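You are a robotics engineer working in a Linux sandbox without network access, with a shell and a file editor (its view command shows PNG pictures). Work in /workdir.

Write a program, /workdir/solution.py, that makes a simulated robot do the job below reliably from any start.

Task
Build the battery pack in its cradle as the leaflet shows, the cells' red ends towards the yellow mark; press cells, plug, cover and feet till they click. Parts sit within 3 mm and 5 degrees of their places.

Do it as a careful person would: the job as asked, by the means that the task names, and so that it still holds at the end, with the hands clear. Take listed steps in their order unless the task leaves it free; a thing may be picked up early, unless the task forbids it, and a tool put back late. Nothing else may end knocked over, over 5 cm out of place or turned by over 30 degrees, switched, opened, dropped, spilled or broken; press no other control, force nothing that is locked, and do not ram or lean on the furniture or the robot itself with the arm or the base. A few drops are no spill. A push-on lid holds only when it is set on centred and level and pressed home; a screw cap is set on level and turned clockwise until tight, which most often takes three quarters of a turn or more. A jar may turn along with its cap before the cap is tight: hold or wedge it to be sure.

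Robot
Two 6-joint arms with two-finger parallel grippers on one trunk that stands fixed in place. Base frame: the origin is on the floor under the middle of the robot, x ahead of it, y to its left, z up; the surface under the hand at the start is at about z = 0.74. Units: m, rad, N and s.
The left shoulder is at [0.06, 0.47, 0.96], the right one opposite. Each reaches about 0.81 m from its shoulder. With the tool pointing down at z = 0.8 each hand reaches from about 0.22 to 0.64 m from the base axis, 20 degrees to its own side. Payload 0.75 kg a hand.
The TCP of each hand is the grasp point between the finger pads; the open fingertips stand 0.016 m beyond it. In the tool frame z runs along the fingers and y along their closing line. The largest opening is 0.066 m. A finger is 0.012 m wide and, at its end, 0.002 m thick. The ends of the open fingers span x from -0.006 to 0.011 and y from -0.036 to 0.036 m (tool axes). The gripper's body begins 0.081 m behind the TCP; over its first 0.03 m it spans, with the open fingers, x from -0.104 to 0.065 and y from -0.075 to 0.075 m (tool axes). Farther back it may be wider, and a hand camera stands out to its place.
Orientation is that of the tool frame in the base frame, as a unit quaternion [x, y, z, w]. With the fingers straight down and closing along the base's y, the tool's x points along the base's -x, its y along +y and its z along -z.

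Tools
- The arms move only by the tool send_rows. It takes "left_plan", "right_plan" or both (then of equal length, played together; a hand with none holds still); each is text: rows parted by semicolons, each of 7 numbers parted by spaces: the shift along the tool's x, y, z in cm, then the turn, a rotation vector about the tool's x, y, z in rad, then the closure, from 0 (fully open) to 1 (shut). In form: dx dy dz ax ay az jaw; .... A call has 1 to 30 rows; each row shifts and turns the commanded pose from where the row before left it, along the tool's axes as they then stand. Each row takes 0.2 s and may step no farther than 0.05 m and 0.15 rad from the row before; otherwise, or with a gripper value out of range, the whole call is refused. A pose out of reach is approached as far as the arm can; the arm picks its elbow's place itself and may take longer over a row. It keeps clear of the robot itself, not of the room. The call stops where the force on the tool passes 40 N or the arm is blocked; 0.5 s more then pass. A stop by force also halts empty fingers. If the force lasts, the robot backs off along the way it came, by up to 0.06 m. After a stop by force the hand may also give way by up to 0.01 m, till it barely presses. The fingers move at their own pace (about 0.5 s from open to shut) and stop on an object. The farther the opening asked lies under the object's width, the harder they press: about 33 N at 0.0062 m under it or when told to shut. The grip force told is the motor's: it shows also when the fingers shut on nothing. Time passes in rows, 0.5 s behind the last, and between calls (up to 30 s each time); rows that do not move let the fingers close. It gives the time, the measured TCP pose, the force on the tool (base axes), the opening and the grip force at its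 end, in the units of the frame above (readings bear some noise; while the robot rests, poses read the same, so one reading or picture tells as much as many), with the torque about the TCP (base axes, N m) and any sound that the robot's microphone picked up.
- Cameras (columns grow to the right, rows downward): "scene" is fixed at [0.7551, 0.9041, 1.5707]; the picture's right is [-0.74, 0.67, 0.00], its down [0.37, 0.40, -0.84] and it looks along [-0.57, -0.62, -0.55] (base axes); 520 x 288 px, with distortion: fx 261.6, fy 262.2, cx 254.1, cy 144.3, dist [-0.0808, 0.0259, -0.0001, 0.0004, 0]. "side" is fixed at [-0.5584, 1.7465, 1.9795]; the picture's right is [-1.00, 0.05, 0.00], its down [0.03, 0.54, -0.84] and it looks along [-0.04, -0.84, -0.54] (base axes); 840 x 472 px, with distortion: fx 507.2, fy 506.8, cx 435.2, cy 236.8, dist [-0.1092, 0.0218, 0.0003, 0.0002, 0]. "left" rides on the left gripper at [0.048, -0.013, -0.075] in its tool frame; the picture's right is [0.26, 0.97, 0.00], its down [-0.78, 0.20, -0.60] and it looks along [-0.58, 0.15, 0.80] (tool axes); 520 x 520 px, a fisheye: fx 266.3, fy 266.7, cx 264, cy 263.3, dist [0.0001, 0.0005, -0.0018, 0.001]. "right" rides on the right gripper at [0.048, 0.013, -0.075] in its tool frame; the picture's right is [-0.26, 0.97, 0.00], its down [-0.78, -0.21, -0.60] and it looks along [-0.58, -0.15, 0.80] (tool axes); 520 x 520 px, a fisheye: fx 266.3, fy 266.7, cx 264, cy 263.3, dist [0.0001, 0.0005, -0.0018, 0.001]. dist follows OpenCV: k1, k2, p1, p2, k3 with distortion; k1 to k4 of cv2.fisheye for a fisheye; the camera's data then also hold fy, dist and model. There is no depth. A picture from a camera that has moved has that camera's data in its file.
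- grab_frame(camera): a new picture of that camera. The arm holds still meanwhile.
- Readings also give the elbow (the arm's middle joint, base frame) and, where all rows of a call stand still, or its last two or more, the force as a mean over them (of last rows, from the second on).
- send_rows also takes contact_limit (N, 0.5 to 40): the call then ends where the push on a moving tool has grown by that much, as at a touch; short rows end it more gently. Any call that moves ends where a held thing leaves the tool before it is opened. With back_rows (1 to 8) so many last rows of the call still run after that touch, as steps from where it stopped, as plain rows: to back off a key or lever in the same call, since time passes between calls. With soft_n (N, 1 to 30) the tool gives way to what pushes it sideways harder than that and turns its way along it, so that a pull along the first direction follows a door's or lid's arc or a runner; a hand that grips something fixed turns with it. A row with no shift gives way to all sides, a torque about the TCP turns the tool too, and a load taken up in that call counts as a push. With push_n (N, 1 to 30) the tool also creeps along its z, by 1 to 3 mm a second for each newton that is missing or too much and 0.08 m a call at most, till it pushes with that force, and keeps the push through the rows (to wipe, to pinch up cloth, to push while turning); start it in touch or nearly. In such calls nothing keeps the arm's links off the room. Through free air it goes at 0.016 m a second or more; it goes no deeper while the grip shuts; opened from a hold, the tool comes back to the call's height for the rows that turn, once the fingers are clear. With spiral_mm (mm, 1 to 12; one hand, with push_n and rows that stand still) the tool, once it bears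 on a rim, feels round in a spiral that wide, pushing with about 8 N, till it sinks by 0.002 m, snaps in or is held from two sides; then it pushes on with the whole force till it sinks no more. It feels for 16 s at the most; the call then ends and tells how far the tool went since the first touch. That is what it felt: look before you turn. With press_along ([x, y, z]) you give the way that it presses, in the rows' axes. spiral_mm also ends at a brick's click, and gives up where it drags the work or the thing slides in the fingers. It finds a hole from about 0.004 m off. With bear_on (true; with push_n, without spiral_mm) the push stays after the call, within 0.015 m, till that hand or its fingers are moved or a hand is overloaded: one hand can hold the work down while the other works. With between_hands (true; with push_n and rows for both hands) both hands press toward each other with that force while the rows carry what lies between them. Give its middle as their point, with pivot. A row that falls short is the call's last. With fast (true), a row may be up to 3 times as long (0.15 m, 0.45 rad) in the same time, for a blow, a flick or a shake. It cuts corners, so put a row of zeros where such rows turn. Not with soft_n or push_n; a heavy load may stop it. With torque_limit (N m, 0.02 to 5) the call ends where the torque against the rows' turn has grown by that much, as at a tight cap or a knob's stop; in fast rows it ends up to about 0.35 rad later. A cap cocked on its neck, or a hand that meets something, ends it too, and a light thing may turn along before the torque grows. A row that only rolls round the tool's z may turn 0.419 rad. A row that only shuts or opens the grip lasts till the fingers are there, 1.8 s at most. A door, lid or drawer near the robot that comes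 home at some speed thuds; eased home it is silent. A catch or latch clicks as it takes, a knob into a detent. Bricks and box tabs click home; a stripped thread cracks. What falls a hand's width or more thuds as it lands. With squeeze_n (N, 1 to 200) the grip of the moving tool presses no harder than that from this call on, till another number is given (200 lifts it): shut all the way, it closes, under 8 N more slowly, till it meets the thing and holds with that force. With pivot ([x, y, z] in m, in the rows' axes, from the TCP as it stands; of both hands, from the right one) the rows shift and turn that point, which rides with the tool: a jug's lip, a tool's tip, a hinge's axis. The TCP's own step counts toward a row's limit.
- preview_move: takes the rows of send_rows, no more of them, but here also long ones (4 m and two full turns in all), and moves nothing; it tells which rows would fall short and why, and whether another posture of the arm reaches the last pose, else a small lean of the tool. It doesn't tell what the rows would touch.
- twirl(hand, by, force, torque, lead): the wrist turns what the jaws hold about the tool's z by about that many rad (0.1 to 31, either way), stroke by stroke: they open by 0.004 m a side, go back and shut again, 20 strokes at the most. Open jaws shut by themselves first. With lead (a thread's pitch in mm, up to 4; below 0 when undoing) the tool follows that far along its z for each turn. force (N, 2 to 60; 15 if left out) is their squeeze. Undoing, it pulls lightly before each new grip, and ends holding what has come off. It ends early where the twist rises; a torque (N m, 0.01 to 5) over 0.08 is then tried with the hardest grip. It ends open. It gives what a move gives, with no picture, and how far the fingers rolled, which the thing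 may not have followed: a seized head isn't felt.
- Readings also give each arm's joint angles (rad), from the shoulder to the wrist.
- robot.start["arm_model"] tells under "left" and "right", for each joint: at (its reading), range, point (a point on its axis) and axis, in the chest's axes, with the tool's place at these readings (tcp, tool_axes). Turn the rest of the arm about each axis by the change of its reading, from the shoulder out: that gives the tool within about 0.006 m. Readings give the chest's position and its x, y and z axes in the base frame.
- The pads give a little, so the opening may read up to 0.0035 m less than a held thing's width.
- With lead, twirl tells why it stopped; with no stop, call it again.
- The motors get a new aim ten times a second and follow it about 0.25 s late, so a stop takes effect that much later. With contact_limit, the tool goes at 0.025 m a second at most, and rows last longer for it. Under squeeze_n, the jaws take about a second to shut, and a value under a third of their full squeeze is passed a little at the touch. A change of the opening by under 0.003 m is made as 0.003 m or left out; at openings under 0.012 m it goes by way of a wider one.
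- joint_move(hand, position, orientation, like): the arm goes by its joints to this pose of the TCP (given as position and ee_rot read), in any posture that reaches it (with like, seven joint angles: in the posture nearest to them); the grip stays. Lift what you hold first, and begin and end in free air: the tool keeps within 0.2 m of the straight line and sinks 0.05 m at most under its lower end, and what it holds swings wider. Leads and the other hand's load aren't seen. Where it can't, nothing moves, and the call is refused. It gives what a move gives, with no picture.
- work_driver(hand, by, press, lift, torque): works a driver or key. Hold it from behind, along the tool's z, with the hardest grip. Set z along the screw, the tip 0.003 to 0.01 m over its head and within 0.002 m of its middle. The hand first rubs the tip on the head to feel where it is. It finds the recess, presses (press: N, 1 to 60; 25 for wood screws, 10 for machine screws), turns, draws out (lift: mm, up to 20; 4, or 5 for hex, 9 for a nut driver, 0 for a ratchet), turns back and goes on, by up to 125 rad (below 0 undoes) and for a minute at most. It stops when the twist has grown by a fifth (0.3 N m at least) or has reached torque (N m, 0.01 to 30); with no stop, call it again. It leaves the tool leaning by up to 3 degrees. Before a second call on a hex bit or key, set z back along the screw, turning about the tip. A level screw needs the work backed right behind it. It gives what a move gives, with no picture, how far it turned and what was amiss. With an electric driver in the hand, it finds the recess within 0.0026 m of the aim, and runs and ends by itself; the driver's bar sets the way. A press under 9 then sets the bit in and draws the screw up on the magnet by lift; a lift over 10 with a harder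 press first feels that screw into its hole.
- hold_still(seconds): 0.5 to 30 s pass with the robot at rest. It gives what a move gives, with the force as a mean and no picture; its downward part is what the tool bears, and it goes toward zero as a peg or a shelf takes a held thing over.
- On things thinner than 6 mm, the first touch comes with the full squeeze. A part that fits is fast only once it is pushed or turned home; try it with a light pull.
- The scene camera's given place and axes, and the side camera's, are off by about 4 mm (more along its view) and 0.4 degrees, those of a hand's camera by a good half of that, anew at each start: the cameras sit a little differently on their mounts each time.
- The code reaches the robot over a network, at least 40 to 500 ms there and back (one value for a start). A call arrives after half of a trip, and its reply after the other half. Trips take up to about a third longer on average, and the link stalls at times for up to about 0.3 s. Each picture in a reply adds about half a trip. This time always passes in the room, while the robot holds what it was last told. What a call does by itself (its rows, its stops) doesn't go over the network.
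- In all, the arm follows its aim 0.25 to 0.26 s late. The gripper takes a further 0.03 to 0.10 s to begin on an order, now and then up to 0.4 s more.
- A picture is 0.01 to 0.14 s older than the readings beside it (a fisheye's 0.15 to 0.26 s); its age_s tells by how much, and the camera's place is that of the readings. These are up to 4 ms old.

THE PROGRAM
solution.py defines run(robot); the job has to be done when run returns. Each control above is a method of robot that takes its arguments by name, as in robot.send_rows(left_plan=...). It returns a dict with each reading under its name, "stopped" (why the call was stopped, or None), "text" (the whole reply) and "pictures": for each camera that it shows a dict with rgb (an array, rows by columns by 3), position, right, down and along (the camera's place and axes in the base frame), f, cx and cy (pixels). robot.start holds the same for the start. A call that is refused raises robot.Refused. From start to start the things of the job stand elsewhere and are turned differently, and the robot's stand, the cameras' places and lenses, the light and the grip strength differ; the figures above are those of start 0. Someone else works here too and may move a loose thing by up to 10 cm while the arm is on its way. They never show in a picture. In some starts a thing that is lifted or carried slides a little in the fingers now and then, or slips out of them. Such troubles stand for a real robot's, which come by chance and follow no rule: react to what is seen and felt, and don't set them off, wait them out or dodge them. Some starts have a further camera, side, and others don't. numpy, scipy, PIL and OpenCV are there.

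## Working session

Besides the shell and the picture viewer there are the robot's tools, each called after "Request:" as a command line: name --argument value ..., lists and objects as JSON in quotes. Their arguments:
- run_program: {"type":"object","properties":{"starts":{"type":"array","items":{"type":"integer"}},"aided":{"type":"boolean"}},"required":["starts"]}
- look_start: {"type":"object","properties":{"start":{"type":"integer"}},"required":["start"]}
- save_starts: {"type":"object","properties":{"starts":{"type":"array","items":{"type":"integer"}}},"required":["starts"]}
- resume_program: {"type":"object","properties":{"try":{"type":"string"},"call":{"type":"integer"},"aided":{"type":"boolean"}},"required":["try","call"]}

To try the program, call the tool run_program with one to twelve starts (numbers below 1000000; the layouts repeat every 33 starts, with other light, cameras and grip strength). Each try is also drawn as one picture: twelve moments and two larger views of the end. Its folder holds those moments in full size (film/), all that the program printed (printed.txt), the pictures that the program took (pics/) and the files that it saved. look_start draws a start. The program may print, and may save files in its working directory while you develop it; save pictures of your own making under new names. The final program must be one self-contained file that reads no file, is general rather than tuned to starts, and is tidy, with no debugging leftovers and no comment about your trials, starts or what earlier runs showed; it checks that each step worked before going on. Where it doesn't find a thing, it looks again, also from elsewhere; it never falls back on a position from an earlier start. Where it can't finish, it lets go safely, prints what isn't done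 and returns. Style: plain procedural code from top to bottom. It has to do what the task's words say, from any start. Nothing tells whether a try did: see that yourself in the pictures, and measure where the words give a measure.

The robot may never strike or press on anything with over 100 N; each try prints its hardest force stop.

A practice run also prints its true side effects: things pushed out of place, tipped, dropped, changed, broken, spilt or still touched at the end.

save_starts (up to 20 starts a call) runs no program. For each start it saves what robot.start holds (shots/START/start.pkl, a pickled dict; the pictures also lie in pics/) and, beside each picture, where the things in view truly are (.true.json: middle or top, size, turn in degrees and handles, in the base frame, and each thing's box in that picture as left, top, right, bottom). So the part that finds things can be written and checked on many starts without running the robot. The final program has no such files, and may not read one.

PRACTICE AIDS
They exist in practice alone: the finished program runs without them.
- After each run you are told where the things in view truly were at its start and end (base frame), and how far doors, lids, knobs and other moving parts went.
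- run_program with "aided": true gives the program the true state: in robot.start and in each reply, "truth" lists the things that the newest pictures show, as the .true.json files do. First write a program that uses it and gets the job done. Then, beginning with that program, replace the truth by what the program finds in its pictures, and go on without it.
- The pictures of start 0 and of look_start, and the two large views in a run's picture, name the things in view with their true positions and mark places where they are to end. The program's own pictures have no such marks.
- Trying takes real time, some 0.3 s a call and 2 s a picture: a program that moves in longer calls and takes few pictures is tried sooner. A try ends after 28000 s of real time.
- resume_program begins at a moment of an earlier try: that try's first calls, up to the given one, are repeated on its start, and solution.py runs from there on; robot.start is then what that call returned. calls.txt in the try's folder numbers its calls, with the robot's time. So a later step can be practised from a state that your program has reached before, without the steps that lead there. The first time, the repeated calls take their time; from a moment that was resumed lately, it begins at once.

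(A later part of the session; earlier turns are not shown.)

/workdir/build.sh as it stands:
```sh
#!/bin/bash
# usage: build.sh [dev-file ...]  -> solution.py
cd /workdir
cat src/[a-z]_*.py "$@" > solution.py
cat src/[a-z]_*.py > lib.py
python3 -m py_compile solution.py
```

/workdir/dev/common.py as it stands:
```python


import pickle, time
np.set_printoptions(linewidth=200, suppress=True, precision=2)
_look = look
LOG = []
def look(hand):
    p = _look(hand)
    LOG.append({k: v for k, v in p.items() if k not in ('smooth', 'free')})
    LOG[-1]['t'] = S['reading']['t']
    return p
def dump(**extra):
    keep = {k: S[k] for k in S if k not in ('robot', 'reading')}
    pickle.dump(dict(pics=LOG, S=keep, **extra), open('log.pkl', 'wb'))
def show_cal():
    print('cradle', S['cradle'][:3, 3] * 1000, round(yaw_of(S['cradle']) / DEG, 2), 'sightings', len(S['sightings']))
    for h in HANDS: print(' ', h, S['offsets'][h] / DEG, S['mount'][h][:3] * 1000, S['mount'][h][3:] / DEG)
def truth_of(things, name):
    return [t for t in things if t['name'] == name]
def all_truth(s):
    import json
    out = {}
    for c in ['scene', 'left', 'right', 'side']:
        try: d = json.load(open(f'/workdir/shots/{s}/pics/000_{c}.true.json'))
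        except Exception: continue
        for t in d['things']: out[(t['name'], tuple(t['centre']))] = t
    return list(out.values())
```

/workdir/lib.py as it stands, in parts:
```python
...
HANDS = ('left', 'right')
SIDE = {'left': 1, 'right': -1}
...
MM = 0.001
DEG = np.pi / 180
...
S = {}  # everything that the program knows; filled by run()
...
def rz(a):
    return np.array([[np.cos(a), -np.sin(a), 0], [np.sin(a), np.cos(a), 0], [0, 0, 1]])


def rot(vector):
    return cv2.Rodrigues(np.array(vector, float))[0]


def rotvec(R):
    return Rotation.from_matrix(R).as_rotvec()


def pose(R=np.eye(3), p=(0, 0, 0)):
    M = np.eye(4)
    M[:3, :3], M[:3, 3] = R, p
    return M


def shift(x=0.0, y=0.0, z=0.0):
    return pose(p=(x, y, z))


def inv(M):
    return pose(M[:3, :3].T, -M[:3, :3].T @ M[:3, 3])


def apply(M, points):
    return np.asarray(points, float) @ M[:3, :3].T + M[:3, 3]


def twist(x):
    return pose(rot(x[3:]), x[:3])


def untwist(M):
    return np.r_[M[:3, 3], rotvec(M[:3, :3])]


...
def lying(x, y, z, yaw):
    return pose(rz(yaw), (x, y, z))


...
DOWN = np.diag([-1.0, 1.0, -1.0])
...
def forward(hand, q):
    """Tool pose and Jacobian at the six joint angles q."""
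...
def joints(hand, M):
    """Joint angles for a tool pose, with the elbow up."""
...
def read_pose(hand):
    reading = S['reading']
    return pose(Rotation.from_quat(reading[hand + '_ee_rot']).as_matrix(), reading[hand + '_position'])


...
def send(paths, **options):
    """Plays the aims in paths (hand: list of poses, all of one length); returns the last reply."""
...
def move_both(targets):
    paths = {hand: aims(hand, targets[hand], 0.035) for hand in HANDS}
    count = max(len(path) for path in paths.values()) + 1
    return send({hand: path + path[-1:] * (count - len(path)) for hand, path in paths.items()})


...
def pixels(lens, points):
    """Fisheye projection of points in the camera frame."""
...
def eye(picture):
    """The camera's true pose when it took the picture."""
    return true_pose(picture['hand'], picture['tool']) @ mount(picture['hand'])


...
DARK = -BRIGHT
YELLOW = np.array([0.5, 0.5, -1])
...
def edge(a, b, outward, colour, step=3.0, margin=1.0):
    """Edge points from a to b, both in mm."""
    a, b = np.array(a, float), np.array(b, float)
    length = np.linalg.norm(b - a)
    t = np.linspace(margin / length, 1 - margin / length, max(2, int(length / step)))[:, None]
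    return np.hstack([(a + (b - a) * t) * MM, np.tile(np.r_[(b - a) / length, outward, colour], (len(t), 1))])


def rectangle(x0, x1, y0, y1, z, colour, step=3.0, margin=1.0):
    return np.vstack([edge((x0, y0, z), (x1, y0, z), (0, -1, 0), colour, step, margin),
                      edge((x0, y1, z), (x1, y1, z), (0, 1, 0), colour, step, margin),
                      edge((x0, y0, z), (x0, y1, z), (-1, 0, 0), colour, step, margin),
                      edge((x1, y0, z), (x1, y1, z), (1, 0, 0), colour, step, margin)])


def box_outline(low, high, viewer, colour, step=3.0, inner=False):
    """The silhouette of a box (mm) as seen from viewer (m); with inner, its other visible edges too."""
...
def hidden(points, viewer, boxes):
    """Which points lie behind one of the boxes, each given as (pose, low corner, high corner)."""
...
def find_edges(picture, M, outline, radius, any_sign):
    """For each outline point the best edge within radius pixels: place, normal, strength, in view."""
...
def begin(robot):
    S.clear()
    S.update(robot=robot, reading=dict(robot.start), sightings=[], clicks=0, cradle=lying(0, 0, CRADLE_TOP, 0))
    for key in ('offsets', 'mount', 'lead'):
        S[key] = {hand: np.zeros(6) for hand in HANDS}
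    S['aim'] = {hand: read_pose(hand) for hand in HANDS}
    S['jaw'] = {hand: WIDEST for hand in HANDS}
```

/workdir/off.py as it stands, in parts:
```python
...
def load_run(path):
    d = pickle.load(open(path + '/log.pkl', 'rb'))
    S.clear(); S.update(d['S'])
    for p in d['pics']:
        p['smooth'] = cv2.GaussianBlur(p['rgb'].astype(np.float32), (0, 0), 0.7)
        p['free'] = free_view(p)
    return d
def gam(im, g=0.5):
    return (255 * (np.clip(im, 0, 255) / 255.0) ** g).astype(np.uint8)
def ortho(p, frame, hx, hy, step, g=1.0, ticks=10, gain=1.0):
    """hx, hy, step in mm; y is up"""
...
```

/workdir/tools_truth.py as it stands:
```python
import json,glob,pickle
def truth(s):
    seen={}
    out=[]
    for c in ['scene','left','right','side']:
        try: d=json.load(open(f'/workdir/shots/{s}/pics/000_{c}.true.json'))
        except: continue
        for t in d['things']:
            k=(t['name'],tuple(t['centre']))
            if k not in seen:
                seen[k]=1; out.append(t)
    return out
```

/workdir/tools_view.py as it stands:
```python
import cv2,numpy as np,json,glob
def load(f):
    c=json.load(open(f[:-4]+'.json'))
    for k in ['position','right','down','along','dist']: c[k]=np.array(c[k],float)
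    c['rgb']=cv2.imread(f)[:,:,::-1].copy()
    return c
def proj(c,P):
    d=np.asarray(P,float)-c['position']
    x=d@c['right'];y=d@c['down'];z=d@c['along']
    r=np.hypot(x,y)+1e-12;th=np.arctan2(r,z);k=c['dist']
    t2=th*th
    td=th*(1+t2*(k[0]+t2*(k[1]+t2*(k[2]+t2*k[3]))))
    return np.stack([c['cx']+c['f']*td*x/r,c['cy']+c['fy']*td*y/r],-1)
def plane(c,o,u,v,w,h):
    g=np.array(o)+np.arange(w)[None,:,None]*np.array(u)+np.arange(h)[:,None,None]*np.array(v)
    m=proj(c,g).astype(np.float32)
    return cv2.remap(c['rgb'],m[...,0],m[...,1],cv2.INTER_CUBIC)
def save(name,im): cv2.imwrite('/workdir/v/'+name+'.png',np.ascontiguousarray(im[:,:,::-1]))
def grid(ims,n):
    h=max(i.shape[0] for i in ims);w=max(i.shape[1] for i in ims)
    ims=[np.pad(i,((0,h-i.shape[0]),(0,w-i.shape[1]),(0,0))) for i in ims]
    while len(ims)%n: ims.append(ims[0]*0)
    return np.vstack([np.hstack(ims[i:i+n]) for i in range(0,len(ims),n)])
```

View /workdir/v/a.png

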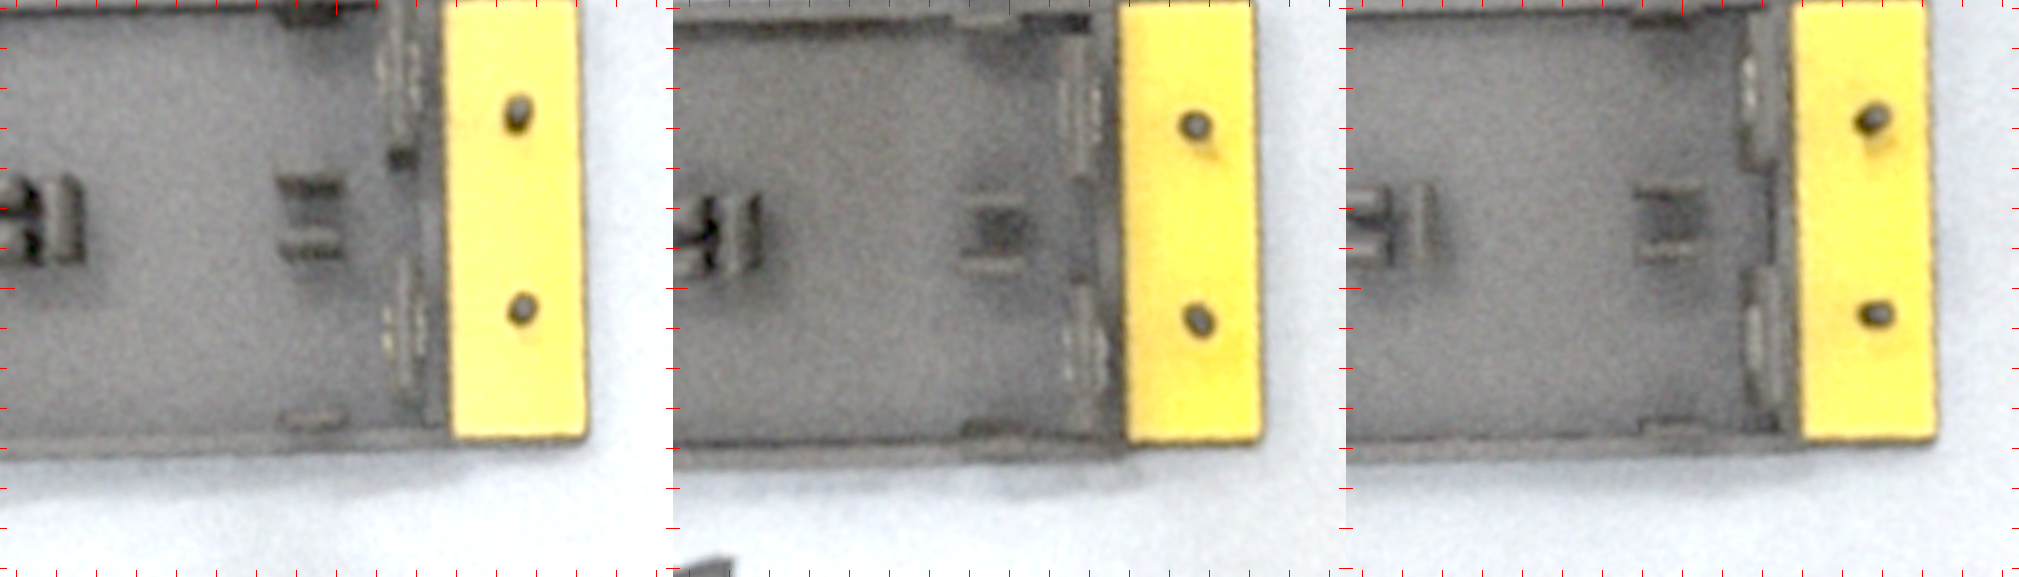

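```bash
cd /workdir && cat >> off.py <<'E'
def bundle(P, make, params, X, sig_p=2.0, tie=(0.5 * MM, 0.15 * DEG), rounds=(8, 6, 4, 3, 2, 2, 2), common=(0.02, 0.02, 0.002, 0.02, 0.02, 0.1), any_sign=False, least=3.0, boxes=lambda X: ()):
    """make(params dict, viewer) -> outline. Returns params, common pose, per-picture poses"""
    names = list(params); v = np.array([params[n] for n in names], float); v0 = v.copy(); X0 = X.copy()
    n = len(v); E = np.zeros((len(P), 6))
    sp = np.array([sig_p[k] for k in names]) if isinstance(sig_p, dict) else np.full(n, sig_p)
    for radius in rounds:
        N = n + 6 + 6 * len(P)
        pr = np.r_[sp, common, np.tile([tie[0]] * 3 + [tie[1]] * 3, len(P))] ** -2.0
        H = np.diag(pr); g = pr * np.r_[v - v0, untwist(inv(X0) @ X), E.ravel()]; res = []
        for i, p in enumerate(P):
            Xi = X @ twist(E[i]); cam = eye(p); M = inv(cam) @ Xi; viewer = apply(inv(Xi), cam[:3, 3])
            o = make(dict(zip(names, v)), viewer)
            keep = ~hidden(apply(Xi, o[:, :3]), cam[:3, 3], boxes(Xi))
            found, normal, st, iv = find_edges(p, M, o, radius, any_sign)
            f = lambda pts: ((pixels(p, pts) - found) * normal).sum(1)
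            pts = apply(M, o[:, :3]); miss = f(pts)
            slope = np.stack([f(pts + d * 1e-5) - miss for d in M[:3, :3].T], 1) / 1e-5
            J = np.zeros((len(o), N)); Jp = np.hstack([slope, np.cross(o[:, :3], slope)])
            J[:, n:n + 6] = Jp; J[:, n + 6 + 6 * i:n + 12 + 6 * i] = Jp
            for k in range(n):
                for dlt in (1e-3, -1e-3):
                    w = v.copy(); w[k] += dlt; o2 = make(dict(zip(names, w)), viewer)
                    if o2.shape == o.shape: J[:, k] = (f(apply(M, o2[:, :3])) - miss) / dlt; break
            w = keep * iv * np.clip(st / least - 1, 0, 1) / (1 + (miss / (0.3 * radius)) ** 2) ** 2 / (0.45 * radius) ** 2
            H += J.T @ (J * w[:, None]); g += J.T @ (w * miss); res += list(miss[(w > 0) & (np.abs(miss) < 2)])
        st = -np.linalg.solve(H, g); v = v + st[:n]; X = X @ twist(st[n:n + 6]); E += st[n + 6:].reshape(-1, 6)
    sd = np.sqrt(np.diag(np.linalg.inv(H)))[:n]
    print({k: f'{a:.2f}±{b:.2f}' for k, a, b in zip(names, v, sd)}, 'rms', round(float(np.std(res)), 2), len(res), 'pose', X[:3, 3] * 1000, rotvec(X[:3, :3]) / DEG)
    print('scatter', E.std(0) * np.r_[[1000] * 3, [1 / DEG] * 3])
    return dict(zip(names, v)), X, [X @ twist(e) for e in E]
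def stack(P, Xs, frame, hx, hy, step, near=60, g=0.6, gain=1.5, ticks=5):
    acc = 0; ws = 1e-9
    x, y = np.meshgrid(np.arange(-hx, hx + 1e-9, step), np.arange(hy, -hy - 1e-9, -step))
    for p, X in zip(P, Xs):
        L = apply(frame, np.dstack([x, y, 0 * x]) * MM); v = apply(inv(X), eye(p)[:3, 3])
        at = pixels(p, apply(inv(eye(p)) @ X, L)).astype(np.float32)
        w = cv2.remap(p['free'], at, None, cv2.INTER_LINEAR) * np.exp(-(np.linalg.norm(L[..., :2] - v[:2], axis=-1) / MM / near) ** 4)
        acc = acc + cv2.remap(p['rgb'].astype(np.float32), at, None, cv2.INTER_CUBIC) * w[..., None]; ws = ws + w
    im = gam(acc / ws[..., None] * gain, g)
    for t in np.arange(-(hx // ticks) * ticks, hx + 1e-9, ticks):
        u = int(round((t + hx) / step)); cv2.line(im, (u, 0), (u, 14 if t == 0 else 6), (255, 0, 0), 1); cv2.line(im, (u, im.shape[0] - 7), (u, im.shape[0]), (255, 0, 0), 1)
    for t in np.arange(-(hy // ticks) * ticks, hy + 1e-9, ticks):
        v = int(round((hy - t) / step)); cv2.line(im, (0, v), (14 if t == 0 else 6, v), (255, 0, 0), 1); cv2.line(im, (im.shape[1] - 7, v), (im.shape[1], v), (255, 0, 0), 1)
    return im
E
cat > /tmp/a.py <<'E'
from off import *
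d=load_run('runs/011_start0')
P=[p for p in d['pics'] if p.get('tag')=='shell']
X=lying(0.398,0.118,0.74,4*DEG)
def make(q,v):
    body=box_outline((-q['L'],-q['w'],0),(q['xb'],q['w'],q['h']),v,DARK)
    body=body[~((np.abs(body[:,4])>0.5)&(body[:,0]>0))&(np.abs(body[:,5])<0.5)]
    t=rectangle(q['xb'],q['L2'],-q['wt'],q['wt'],q['t'],YELLOW,2)
    t=t[~((np.abs(t[:,4])>0.5)&(t[:,0]<0.11))]
    wall=edge((q['xw'],-24,q['hw']),(q['xw'],24,q['hw']),(-1,0,0),YELLOW)
    if v[0]>0.1: wall=edge((q['xw'],-24,q['t']),(q['xw'],24,q['t']),(-1,0,0),YELLOW)
    if abs(v[0]-0.1)<0.001: wall=wall[:0]
    return np.vstack([body,t,wall])
q=dict(L=119,w=29,xb=101,h=12,L2=119,wt=28,t=3,xw=101,hw=12)
sig=dict(L=0.01,w=2,xb=0.1,h=3,L2=2,wt=2,t=2,xw=2,hw=3)
q,X,Xs=bundle(P,make,q,X,sig)
pickle.dump((q,X,Xs),open('/tmp/shell.pkl','wb'))
save('a',grid([stack(P,Xs,shift(0.06,0,z*MM),62,32,0.125,70) for z in (2,6,10,14)],2))
E
./py /tmp/a.py
```

```text
{'L': '119.00±0.01', 'w': '28.76±0.06', 'xb': '101.00±0.10', 'h': '7.72±0.97', 'L2': '117.63±0.39', 'wt': '27.10±0.07', 't': '4.20±0.92', 'xw': '100.97±0.37', 'hw': '11.13±0.93'} rms 0.33 3182 pose [395.11 115.63 739.5 ] [ 0.14 -0.16  4.3 ]
scatter [0.38 0.29 0.26 0.01 0.05 0.04]
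```

View /workdir/v/a.png

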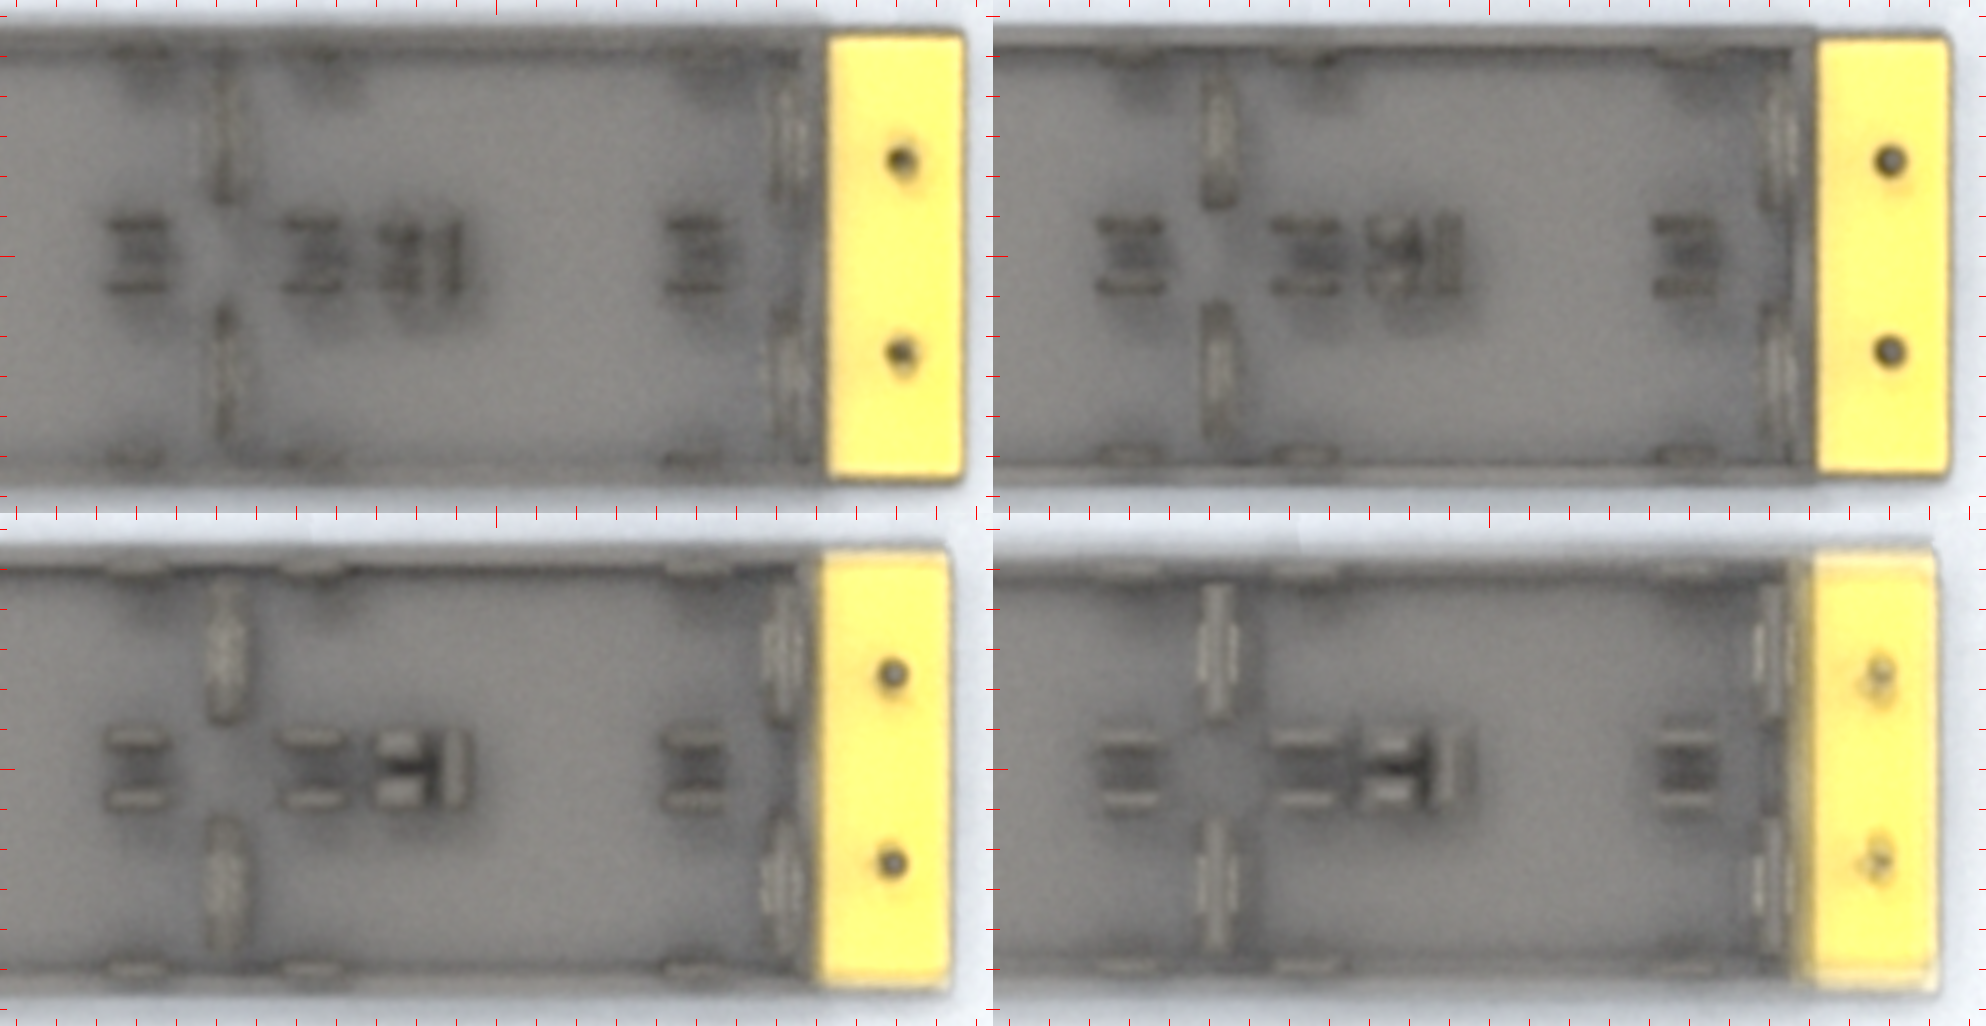

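```bash
cd /workdir
cat > /tmp/a.py <<'E'
from off import *
d=load_run('runs/011_start0')
P=[p for p in d['pics'] if p.get('tag')=='cover']
print(len(P))
save('a',grid([gam(p['rgb'][:360]*1.5,0.55) for p in (P[0],P[2],P[3],P[4],P[6],P[7])],3))
E
./py /tmp/a.py
```

```text
8
```

View /workdir/v/a.png

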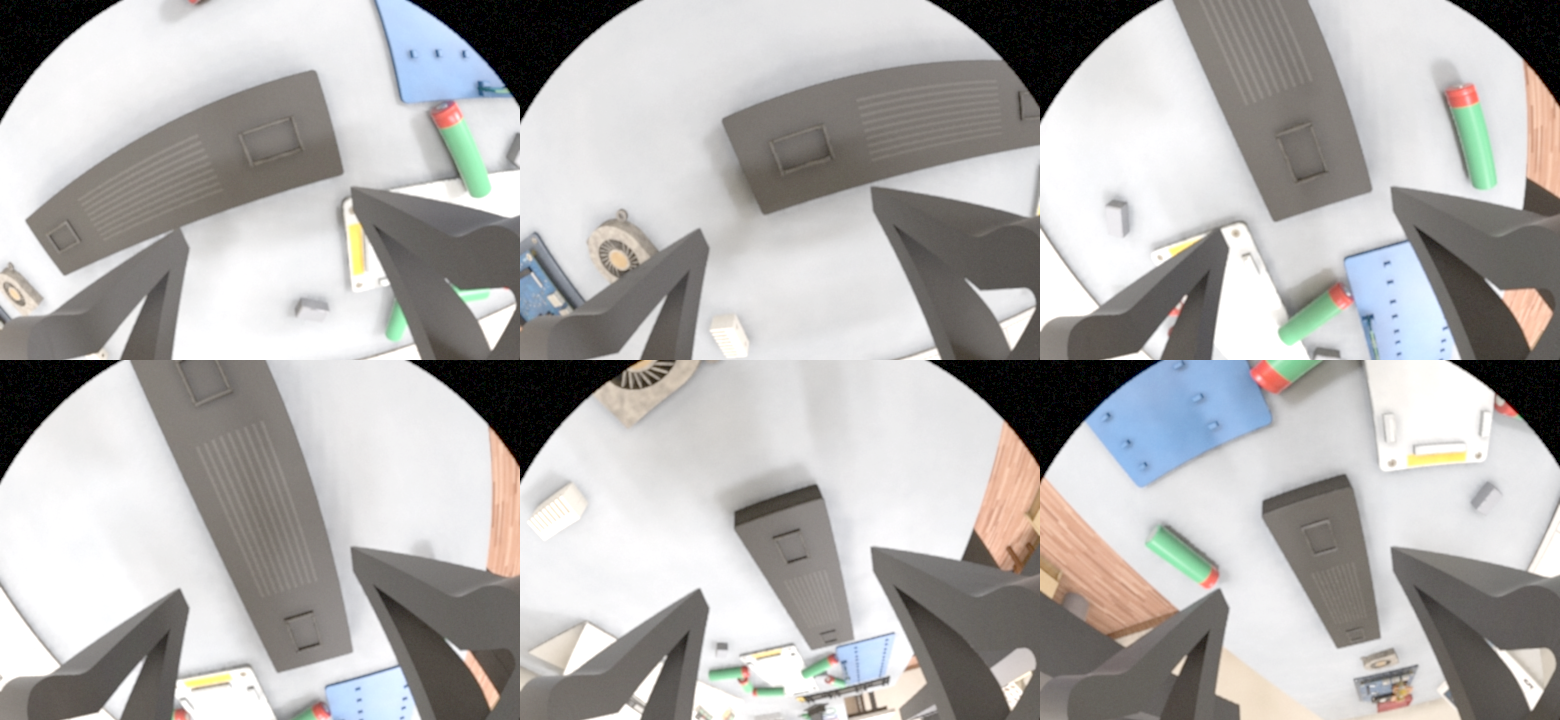

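```bash
cd /workdir && cat > /tmp/a.py <<'E'
from off import *
d=load_run('runs/011_start0')
P=[p for p in d['pics'] if p.get('tag')=='cover']
X=lying(0.41,-0.343,0.74,-86*DEG)
def make(q,v):
    body=box_outline((-q['L'],-q['w'],0),(q['L'],q['w'],q['h']),v,DARK)
    return body[np.abs(body[:,5])<0.5]
q=dict(L=110,w=29,h=17)
sig=dict(L=2,w=2,h=3)
q,X,Xs=bundle(P,make,q,X,sig,rounds=(14,10,8,6,4,3,2,2,2))
h=q['h']
ims=[stack(P,Xs,shift(x,0,(h+z)*MM),32,32,0.125,80,gain=2.5,g=1) for x,z in ((0.08,0),(0.08,4),(-0.08,2))]
P=[p for p in d['pics'] if p.get('tag')=='plug']
ims+=[ortho(p,lying(0.549,-0.518,0.756,-95*DEG),32,32,0.125,1,5) for p in P[:3]]
save('a',grid(ims,3))
E
./py /tmp/a.py
```

```text
{'L': '110.06±0.27', 'w': '28.95±0.08', 'h': '15.97±0.81'} rms 0.18 1269 pose [ 413.   -341.08  740.22] [ -0.07  -0.06 -85.55]
scatter [0.11 0.17 0.28 0.01 0.07 0.01]
```

View /workdir/v/a.png

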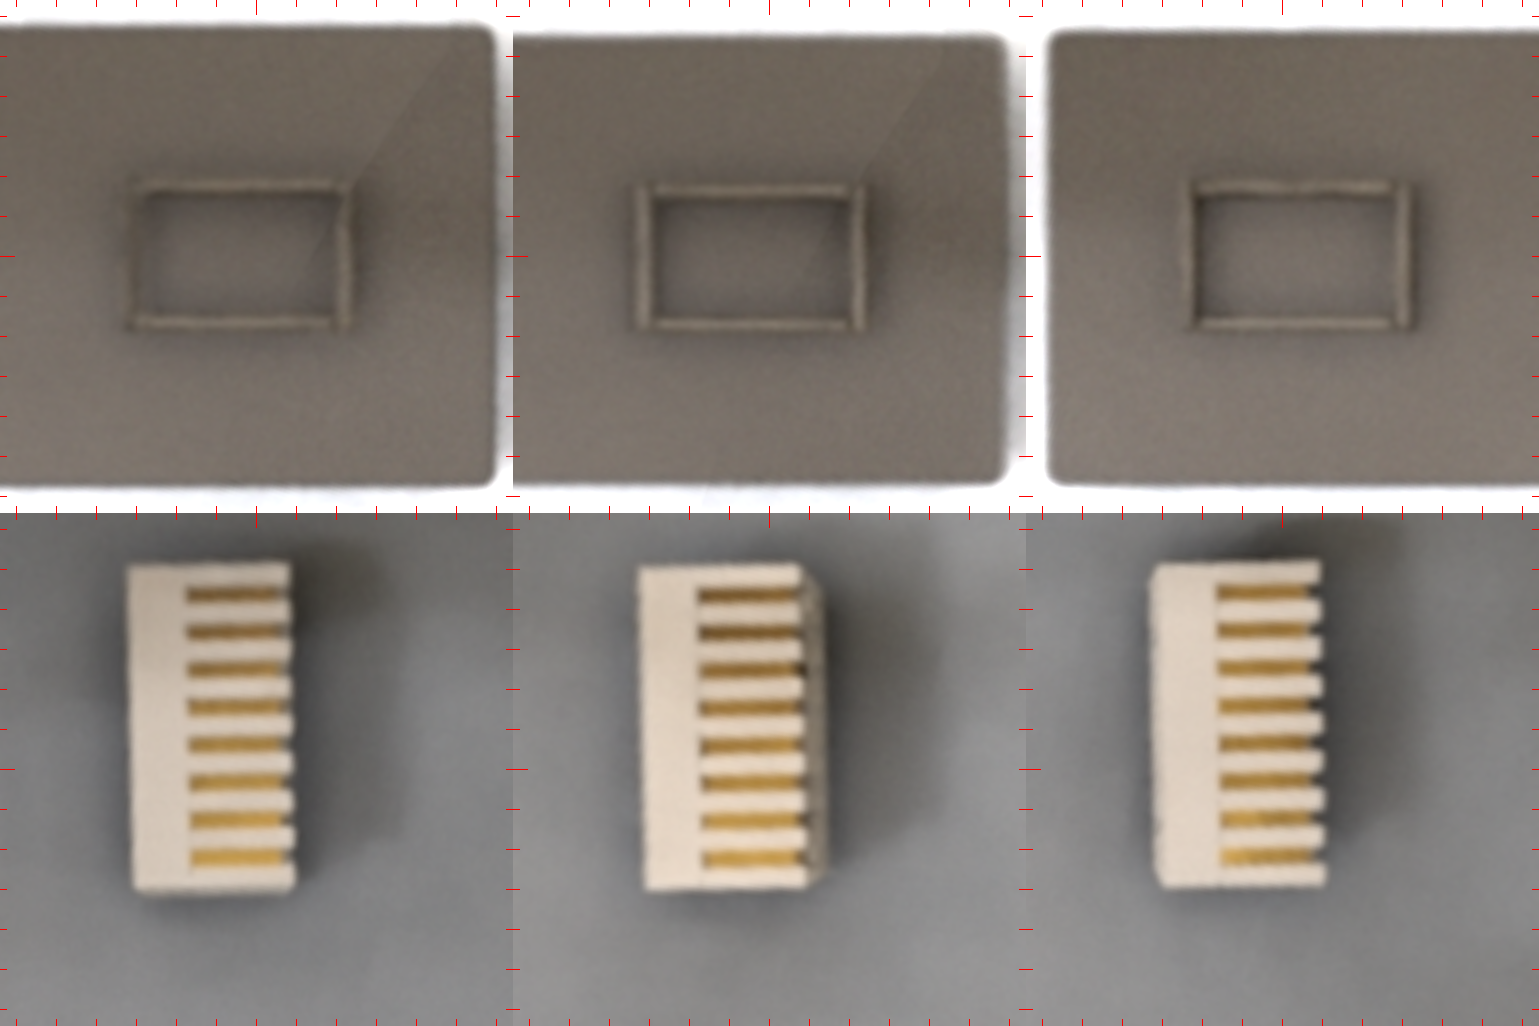

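```bash
cd /workdir
cat > /tmp/a.py <<'E'
from off import *
d=load_run('runs/011_start0')
T=lambda t:[p for p in d['pics'] if p.get('tag')==t]
ims=[ortho(p,lying(0.544,-0.266,0.752,-122*DEG),25,25,0.125,1,5) for p in T('foot')]
ims+=[ortho(p,S['cradle']@shift(0.105),45,45,0.225,1,5) for p in T('cradle')[1:]]
top=grid(ims,4)
ims=[ortho(p,lying(0.391,-0.063,0.762,-88*DEG),80,20,0.2,0.8,10) for p in T('board')]
save('a',grid([top,grid(ims,2)],1))
E
./py /tmp/a.py
```

```text
(no output)
```

View /workdir/v/a.png

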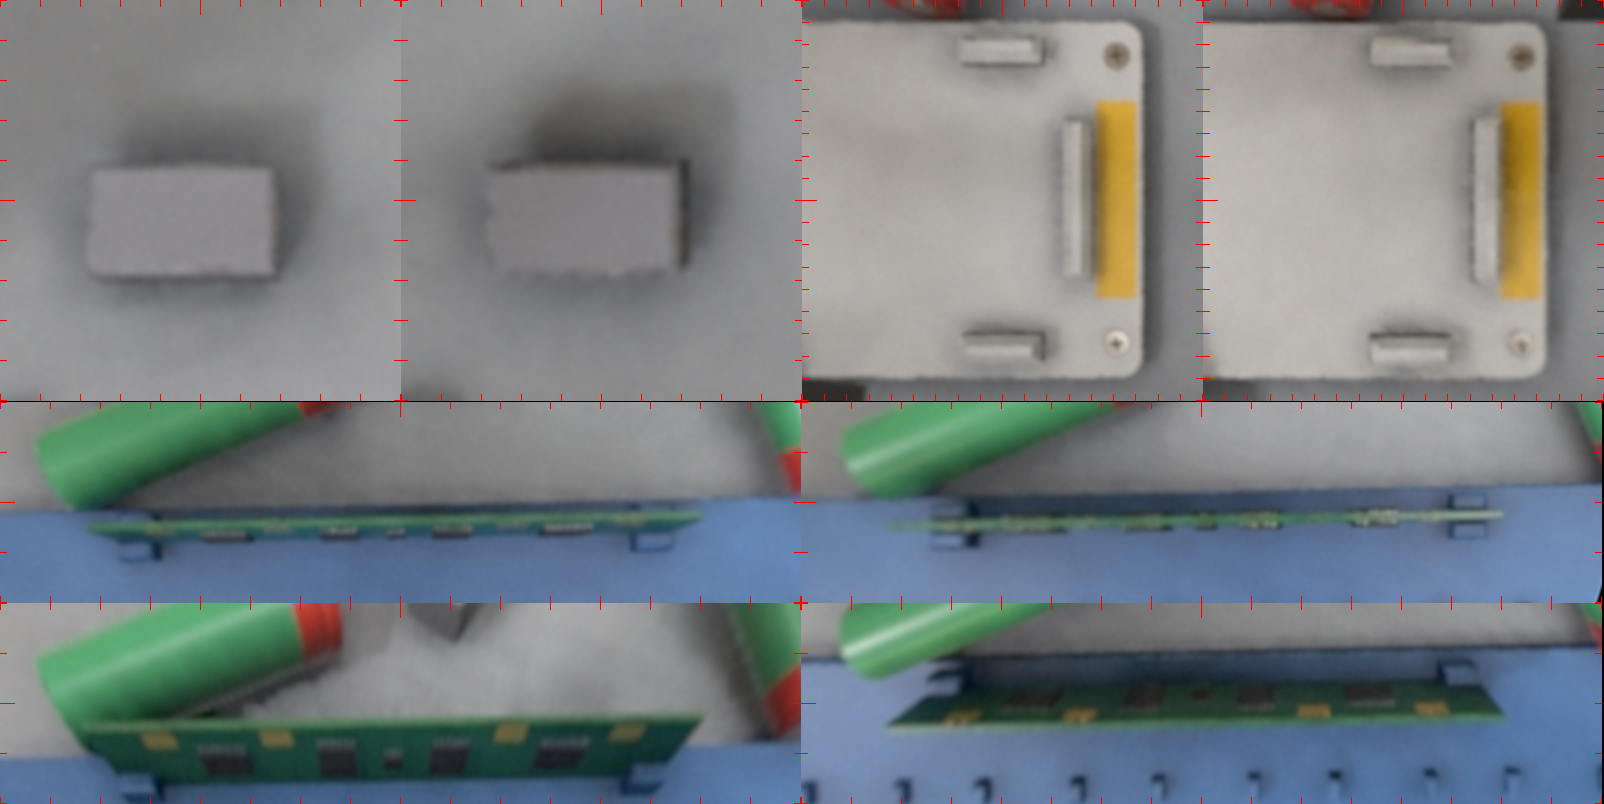

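```bash
cd /workdir
cat > /tmp/a.py <<'E'
from tools_truth import truth
import numpy as np
ab={'battery shell':'S','protection board':'B','battery cell':'c','plug block':'P','battery cover':'C','rubber foot':'f'}
for s in range(33):
    T=truth(s); out=[]; n=0
    for t in T:
        if t['name'] in ab:
            n+=1
            x,y,z=t['centre']; d=np.hypot(x-0.06,0.47-abs(y))
            if d>0.64 or t['name'] in('battery shell','battery cover'): out.append(f"{ab[t['name']]}({x*100:.0f},{y*100:.0f},{t['yaw']:.0f}°)"+(f"*{d*100:.0f}" if d>0.62 else ''))
    L=[t for t in T if t['name']=='leaflet']
    print(s,n,' '.join(out),'L',[(round(t['centre'][0]*100),round(t['centre'][1]*100)) for t in L][:1])
E
./py /tmp/a.py
```

```text
0 12 S(40,11,3°) C(41,-35,-86°) L [(73, -19)]
1 12 S(51,31,8°) P(66,-26,-136°)*64 C(44,-16,-3°) f(58,-6,-75°)*67 L []
2 12 S(46,28,-162°) C(43,-20,10°) L []
3 12 S(49,14,15°) c(61,-10,-101°)*67 C(46,-30,0°) L []
4 12 S(44,29,-8°) c(59,-0,81°)*71 C(40,-16,-2°) f(60,-11,21°)*65 L []
5 11 S(39,14,-11°) c(55,-3,148°)*66 C(43,-33,7°) L [(76, -14)]
6 12 S(48,22,2°) c(58,-4,-14°)*68 C(56,-20,-2°) L []
7 12 S(43,21,0°) c(52,-1,-120°)*65 C(39,-24,-2°) L []
8 12 S(47,29,161°) c(56,5,-129°)*65 P(57,-3,33°)*67 C(43,-12,-3°) L []
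9 11 S(39,34,-12°) c(55,-2,54°)*66 C(36,-12,-6°) L [(71, 7)]
10 12 S(43,27,-12°) c(53,-1,-120°)*66 C(48,-30,13°) L []
11 12 S(56,18,12°) c(61,-3,-10°)*70 c(54,-1,78°)*66 C(44,-28,9°) L []
12 12 S(40,20,9°) c(52,-1,-165°)*65 c(54,4,-111°)*65 C(39,-23,16°) L [(69, -5)]
13 12 S(51,19,-169°) c(63,4,-118°)*72 c(56,-4,-139°)*66 C(57,-29,9°) L []
14 12 S(46,21,-166°) c(58,9,92°)*64 C(64,-29,-91°) L []
15 12 S(45,20,0°) c(56,3,24°)*67 C(44,-26,2°) f(60,-10,-161°)*65 L []
16 12 S(44,20,1°) c(57,8,111°)*64 C(46,-24,5°) L []
17 11 S(42,27,23°) C(60,-26,-36°) L [(73, 10)]
18 12 S(51,24,174°) c(62,-15,52°)*64 C(50,-21,0°) L []
19 12 S(39,16,175°) c(59,-9,59°)*65 C(39,-39,-87°) L []
20 12 S(42,12,20°) C(44,-30,2°) L []
21 12 S(45,16,16°) c(56,-0,34°)*68 C(42,-26,-167°) L []
22 12 S(42,24,-16°) c(60,-1,-66°)*72 C(56,-26,-90°) L []
23 12 S(43,25,10°) c(56,4,-108°)*66 C(43,-19,8°) L [(72, 6)]
24 12 S(46,18,5°) c(61,6,122°)*69 C(49,-20,2°) L []
25 12 S(40,17,173°) C(41,-27,-2°) f(55,5,99°)*64 L []
26 12 S(56,26,101°) C(50,-8,180°) L []
27 12 S(45,31,155°) c(63,7,-125°)*69 C(60,-15,-109°)*63 L []
28 12 S(43,29,1°) c(62,-2,-108°)*71 c(59,9,108°)*65 C(53,-16,124°) L []
29 12 S(48,27,-27°) P(56,-1,-48°)*68 C(47,-16,-13°) f(67,-25,59°)*65 L []
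30 12 S(50,17,-8°) c(62,10,-48°)*67 c(53,-3,134°)*65 c(71,-30,109°)*67 C(50,-26,1°) L []
31 12 S(42,12,-8°) C(42,-33,5°) L []
32 12 S(45,13,-179°) c(58,-6,67°)*67 C(41,-35,71°) L [(71, -12)]
```

```bash
cd /workdir && cat > dev/joint.py <<'E'
def run(robot):
    begin(robot)
    data = []
    rng = np.random.default_rng(1)
    M = {h: pose(rot([0.3 * SIDE[h] * -1, -0.15, 0]) @ rz(-1.57 * SIDE[h]) @ DOWN, (0.48, 0.13 * SIDE[h], 0.90)) for h in HANDS}
    move_both({h: [M[h]] for h in HANDS})
    q = {h: joints(h, S['aim'][h]) for h in HANDS}
    def step(dq, rows=1, phase=0):
        paths = {}
        for h in HANDS:
            paths[h] = [forward(h, q[h] + dq * min(1, (i + 1) / max(rows - 1, 1)))[0] for i in range(rows)]
            q[h] = q[h] + dq
        r = send(paths)
        data.append(dict(phase=phase, t=r['t'], **{h: (q[h].copy(), joints(h, read_pose(h)), np.array(r[h + '_joint angles']), np.array(r[h + '_wrist_force'])) for h in HANDS}))
        return r
    for sign in (1, -1, 1):
        for i in range(35):
            r = step(sign * np.array([0.6, 1.8, 0.8, 0.7, 0.7, 0.7]) * 1e-3, 1, 0)
    for i in range(6): step(np.zeros(6), 3, 1)
    for i in range(120):
        base = joints('left', M['left'])
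        dq = rng.normal(size=6) * np.array([5, 15, 6, 6, 6, 6]) * 1e-3 * rng.choice([0.4, 1, 2]) - 0.15 * (q['left'] - base)
        step(dq, 2, 2)
    print(r['text']); print({k: r[k] for k in r if k.startswith('left')})
    dump(data=data)
E
./build.sh dev/common.py dev/joint.py
```

```text
(no output)
```

Request:
run_program --starts '[0,1]'

```text
start 0: the program ran to its end; ended at 297 s after 232 calls; force stops 0; side effects: none; picture: runs/012_start0/film.png
truly, at the start (base frame, m): battery shell middle [0.398, 0.11, 0.747], turned 3.0 degrees; protection board middle [0.388, -0.068, 0.753], turned -88.0 degrees; battery cell middle [0.566, -0.193, 0.749], turned 171.0 degrees; battery cell middle [0.542, -0.063, 0.754], turned -2.0 degrees; battery cell middle [0.565, -0.127, 0.749], turned -102.0 degrees; battery cell middle [0.43, -0.151, 0.752], turned -153.0 degrees; battery cell middle [0.303, -0.258, 0.749], turned -77.0 degrees; battery cell middle [0.411, -0.024, 0.749], turned -66.0 degrees; plug block middle [0.549, -0.521, 0.748], turned -95.0 degrees; battery cover middle [0.41, -0.347, 0.75], turned -86.0 degrees; rubber foot middle [0.436, -0.083, 0.746], turned -33.0 degrees; rubber foot middle [0.541, -0.271, 0.746], turned -122.0 degrees; cell holder middle [0.349, -0.07, 0.745], turned -88.0 degrees; leaflet middle [0.734, -0.189, 0.873], turned -87.0 degrees; dusty fan middle [0.447, -0.57, 0.746], turned -78.0 degrees; laptop drive middle [0.492, 0.275, 0.795], turned -125.0 degrees
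truly, at the end (base frame, m): battery shell middle [0.398, 0.11, 0.747], turned 3.0 degrees; protection board middle [0.388, -0.068, 0.753], turned -88.0 degrees; battery cell middle [0.566, -0.193, 0.749], turned 171.0 degrees; battery cell middle [0.542, -0.063, 0.754], turned -2.0 degrees; battery cell middle [0.565, -0.127, 0.749], turned -102.0 degrees; battery cell middle [0.43, -0.151, 0.752], turned -153.0 degrees; battery cell middle [0.303, -0.258, 0.749], turned -77.0 degrees; battery cell middle [0.411, -0.024, 0.749], turned -66.0 degrees; plug block middle [0.549, -0.521, 0.748], turned -95.0 degrees; battery cover middle [0.41, -0.347, 0.75], turned -86.0 degrees; rubber foot middle [0.436, -0.083, 0.746], turned -33.0 degrees; laptop drive middle [0.492, 0.275, 0.795], turned -125.0 degrees; drive holder middle [0.492, 0.275, 0.753], turned -125.0 degrees; cell holder middle [0.349, -0.07, 0.745], turned -88.0 degrees; leaflet middle [0.734, -0.189, 0.873], turned -87.0 degrees; green plug middle [0.542, 0.369, 0.746], turned -90.0 degrees
t: 126.6
left_position: [0.4752, 0.1509, 0.8696]
left_ee_rot: [0.707, 0.696, -0.055, 0.113]
left_wrist_force: [-5.9, 2.8, 1.3]
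left_wrist_torque: [-0.02, -0.06, 0.03]
left_gripper_width: 0.066
left_grasp_force: 0.1
left_joint angles: [0.599, 0.553, 0.0, 1.433, 0.183, 0.96, -1.079]
left_elbow: [0.2321, 0.353, 1.1841]
right_position: [0.4583, -0.1267, 0.8585]
right_ee_rot: [-0.695, 0.707, 0.074, 0.106]
right_wrist_force: [-4.0, -3.7, 1.3]
right_wrist_torque: [0.05, -0.12, -0.03]
right_gripper_width: 0.066
right_grasp_force: 0.1
right_joint angles: [0.646, 0.583, 0.0, 1.422, 0.213, 0.955, -1.014]
right_elbow: [0.2309, -0.3409, 1.1781]
left joints allow a turn about the tool's z of: [1.92, -4.014]
right joints allow a turn about the tool's z of: [4.014, -1.92]
chest position: [-0.0001, 0.0001, 0.9601]
chest axes: [[1.0, 0.0, 0.0], [0.0, 1.0, 0.0], [0.0, 0.0, 1.0]]
{'left_position': [0.4752, 0.1509, 0.8696], 'left_ee_rot': [0.707, 0.696, -0.055, 0.113], 'left_wrist_force': [-5.9, 2.8, 1.3], 'left_wrist_torque': [-0.02, -0.06, 0.03], 'left_gripper_width': 0.066, 'left_grasp_force': 0.1, 'left_joint angles': [0.599, 0.553, 0.0, 1.433, 0.183, 0.96, -1.079], 'left_elbow': [0.2321, 0.353, 1.1841], "left joints allow a turn about the tool's z of": [1.92, -4.014]}

start 1: the program ran to its end; ended at 216 s after 232 calls; force stops 0; side effects: none; picture: runs/012_start1/film.png
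truly, at the start (base frame, m): battery shell middle [0.51, 0.307, 0.747], turned 8.0 degrees; protection board middle [0.389, 0.042, 0.753], turned -89.0 degrees; battery cell middle [0.474, 0.083, 0.755], turned 110.0 degrees; battery cell middle [0.34, 0.169, 0.752], turned -127.0 degrees; battery cell middle [0.48, -0.012, 0.755], turned -127.0 degrees; battery cell middle [0.546, 0.081, 0.753], turned 151.0 degrees; battery cell middle [0.345, -0.312, 0.749], turned -49.0 degrees; battery cell middle [0.344, -0.059, 0.753], turned -179.0 degrees; plug block middle [0.665, -0.259, 0.748], turned -136.0 degrees; battery cover middle [0.441, -0.163, 0.75], turned -3.0 degrees; rubber foot middle [0.429, -0.07, 0.746], turned 1.0 degrees; rubber foot middle [0.584, -0.056, 0.746], turned -75.0 degrees; cell holder middle [0.35, 0.041, 0.745], turned -89.0 degrees; laptop drive middle [0.492, 0.425, 0.795], turned -125.0 degrees; dusty fan middle [0.447, -0.42, 0.746], turned -78.0 degrees; drive holder middle [0.492, 0.425, 0.753], turned -125.0 degrees
truly, at the end (base frame, m): battery shell middle [0.51, 0.307, 0.747], turned 8.0 degrees; protection board middle [0.389, 0.042, 0.753], turned -89.0 degrees; battery cell middle [0.474, 0.083, 0.755], turned 110.0 degrees; battery cell middle [0.34, 0.169, 0.752], turned -127.0 degrees; battery cell middle [0.48, -0.012, 0.755], turned -127.0 degrees; battery cell middle [0.546, 0.081, 0.753], turned 151.0 degrees; battery cell middle [0.345, -0.312, 0.749], turned -49.0 degrees; battery cell middle [0.344, -0.059, 0.753], turned -179.0 degrees; plug block middle [0.665, -0.259, 0.748], turned -136.0 degrees; battery cover middle [0.441, -0.163, 0.75], turned -3.0 degrees; rubber foot middle [0.429, -0.07,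 0.746], turned 1.0 degrees; rubber foot middle [0.584, -0.056, 0.746], turned -75.0 degrees; cell holder middle [0.35, 0.041, 0.745], turned -89.0 degrees; leaflet middle [0.732, 0.019, 0.873], turned -83.0 degrees; laptop drive middle [0.492, 0.425, 0.795], turned -125.0 degrees; dusty fan middle [0.447, -0.42, 0.746], turned -78.0 degrees
t: 88.8
left_position: [0.4737, 0.1508, 0.8572]
left_ee_rot: [0.705, 0.7, -0.055, 0.104]
left_wrist_force: [2.7, -2.1, 3.7]
left_wrist_torque: [0.17, 0.22, -0.04]
left_gripper_width: 0.066
left_grasp_force: 0.1
left_joint angles: [0.6, 0.578, 0.0, 1.431, 0.18, 0.955, -1.07]
left_elbow: [0.2359, 0.3488, 1.1789]
right_position: [0.4578, -0.1296, 0.8584]
right_ee_rot: [-0.693, 0.709, 0.077, 0.105]
right_wrist_force: [3.1, 2.3, 4.5]
right_wrist_torque: [-0.15, 0.18, 0.07]
right_gripper_width: 0.066
right_grasp_force: 0.0
right_joint angles: [0.639, 0.578, 0.0, 1.431, 0.222, 0.955, -1.023]
right_elbow: [0.2309, -0.342, 1.1789]
left joints allow a turn about the tool's z of: [1.92, -4.014]
right joints allow a turn about the tool's z of: [4.014, -1.92]
chest position: [0.0001, -0.0001, 0.9602]
chest axes: [[1.0, 0.0, 0.0], [0.0, 1.0, 0.0], [0.0, 0.0, 1.0]]
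{'left_position': [0.4737, 0.1508, 0.8572], 'left_ee_rot': [0.705, 0.7, -0.055, 0.104], 'left_wrist_force': [2.7, -2.1, 3.7], 'left_wrist_torque': [0.17, 0.22, -0.04], 'left_gripper_width': 0.066, 'left_grasp_force': 0.1, 'left_joint angles': [0.6, 0.578, 0.0, 1.431, 0.18, 0.955, -1.07], 'left_elbow': [0.2359, 0.3488, 1.1789], "left joints allow a turn about the tool's z of": [1.92, -4.014]}
```

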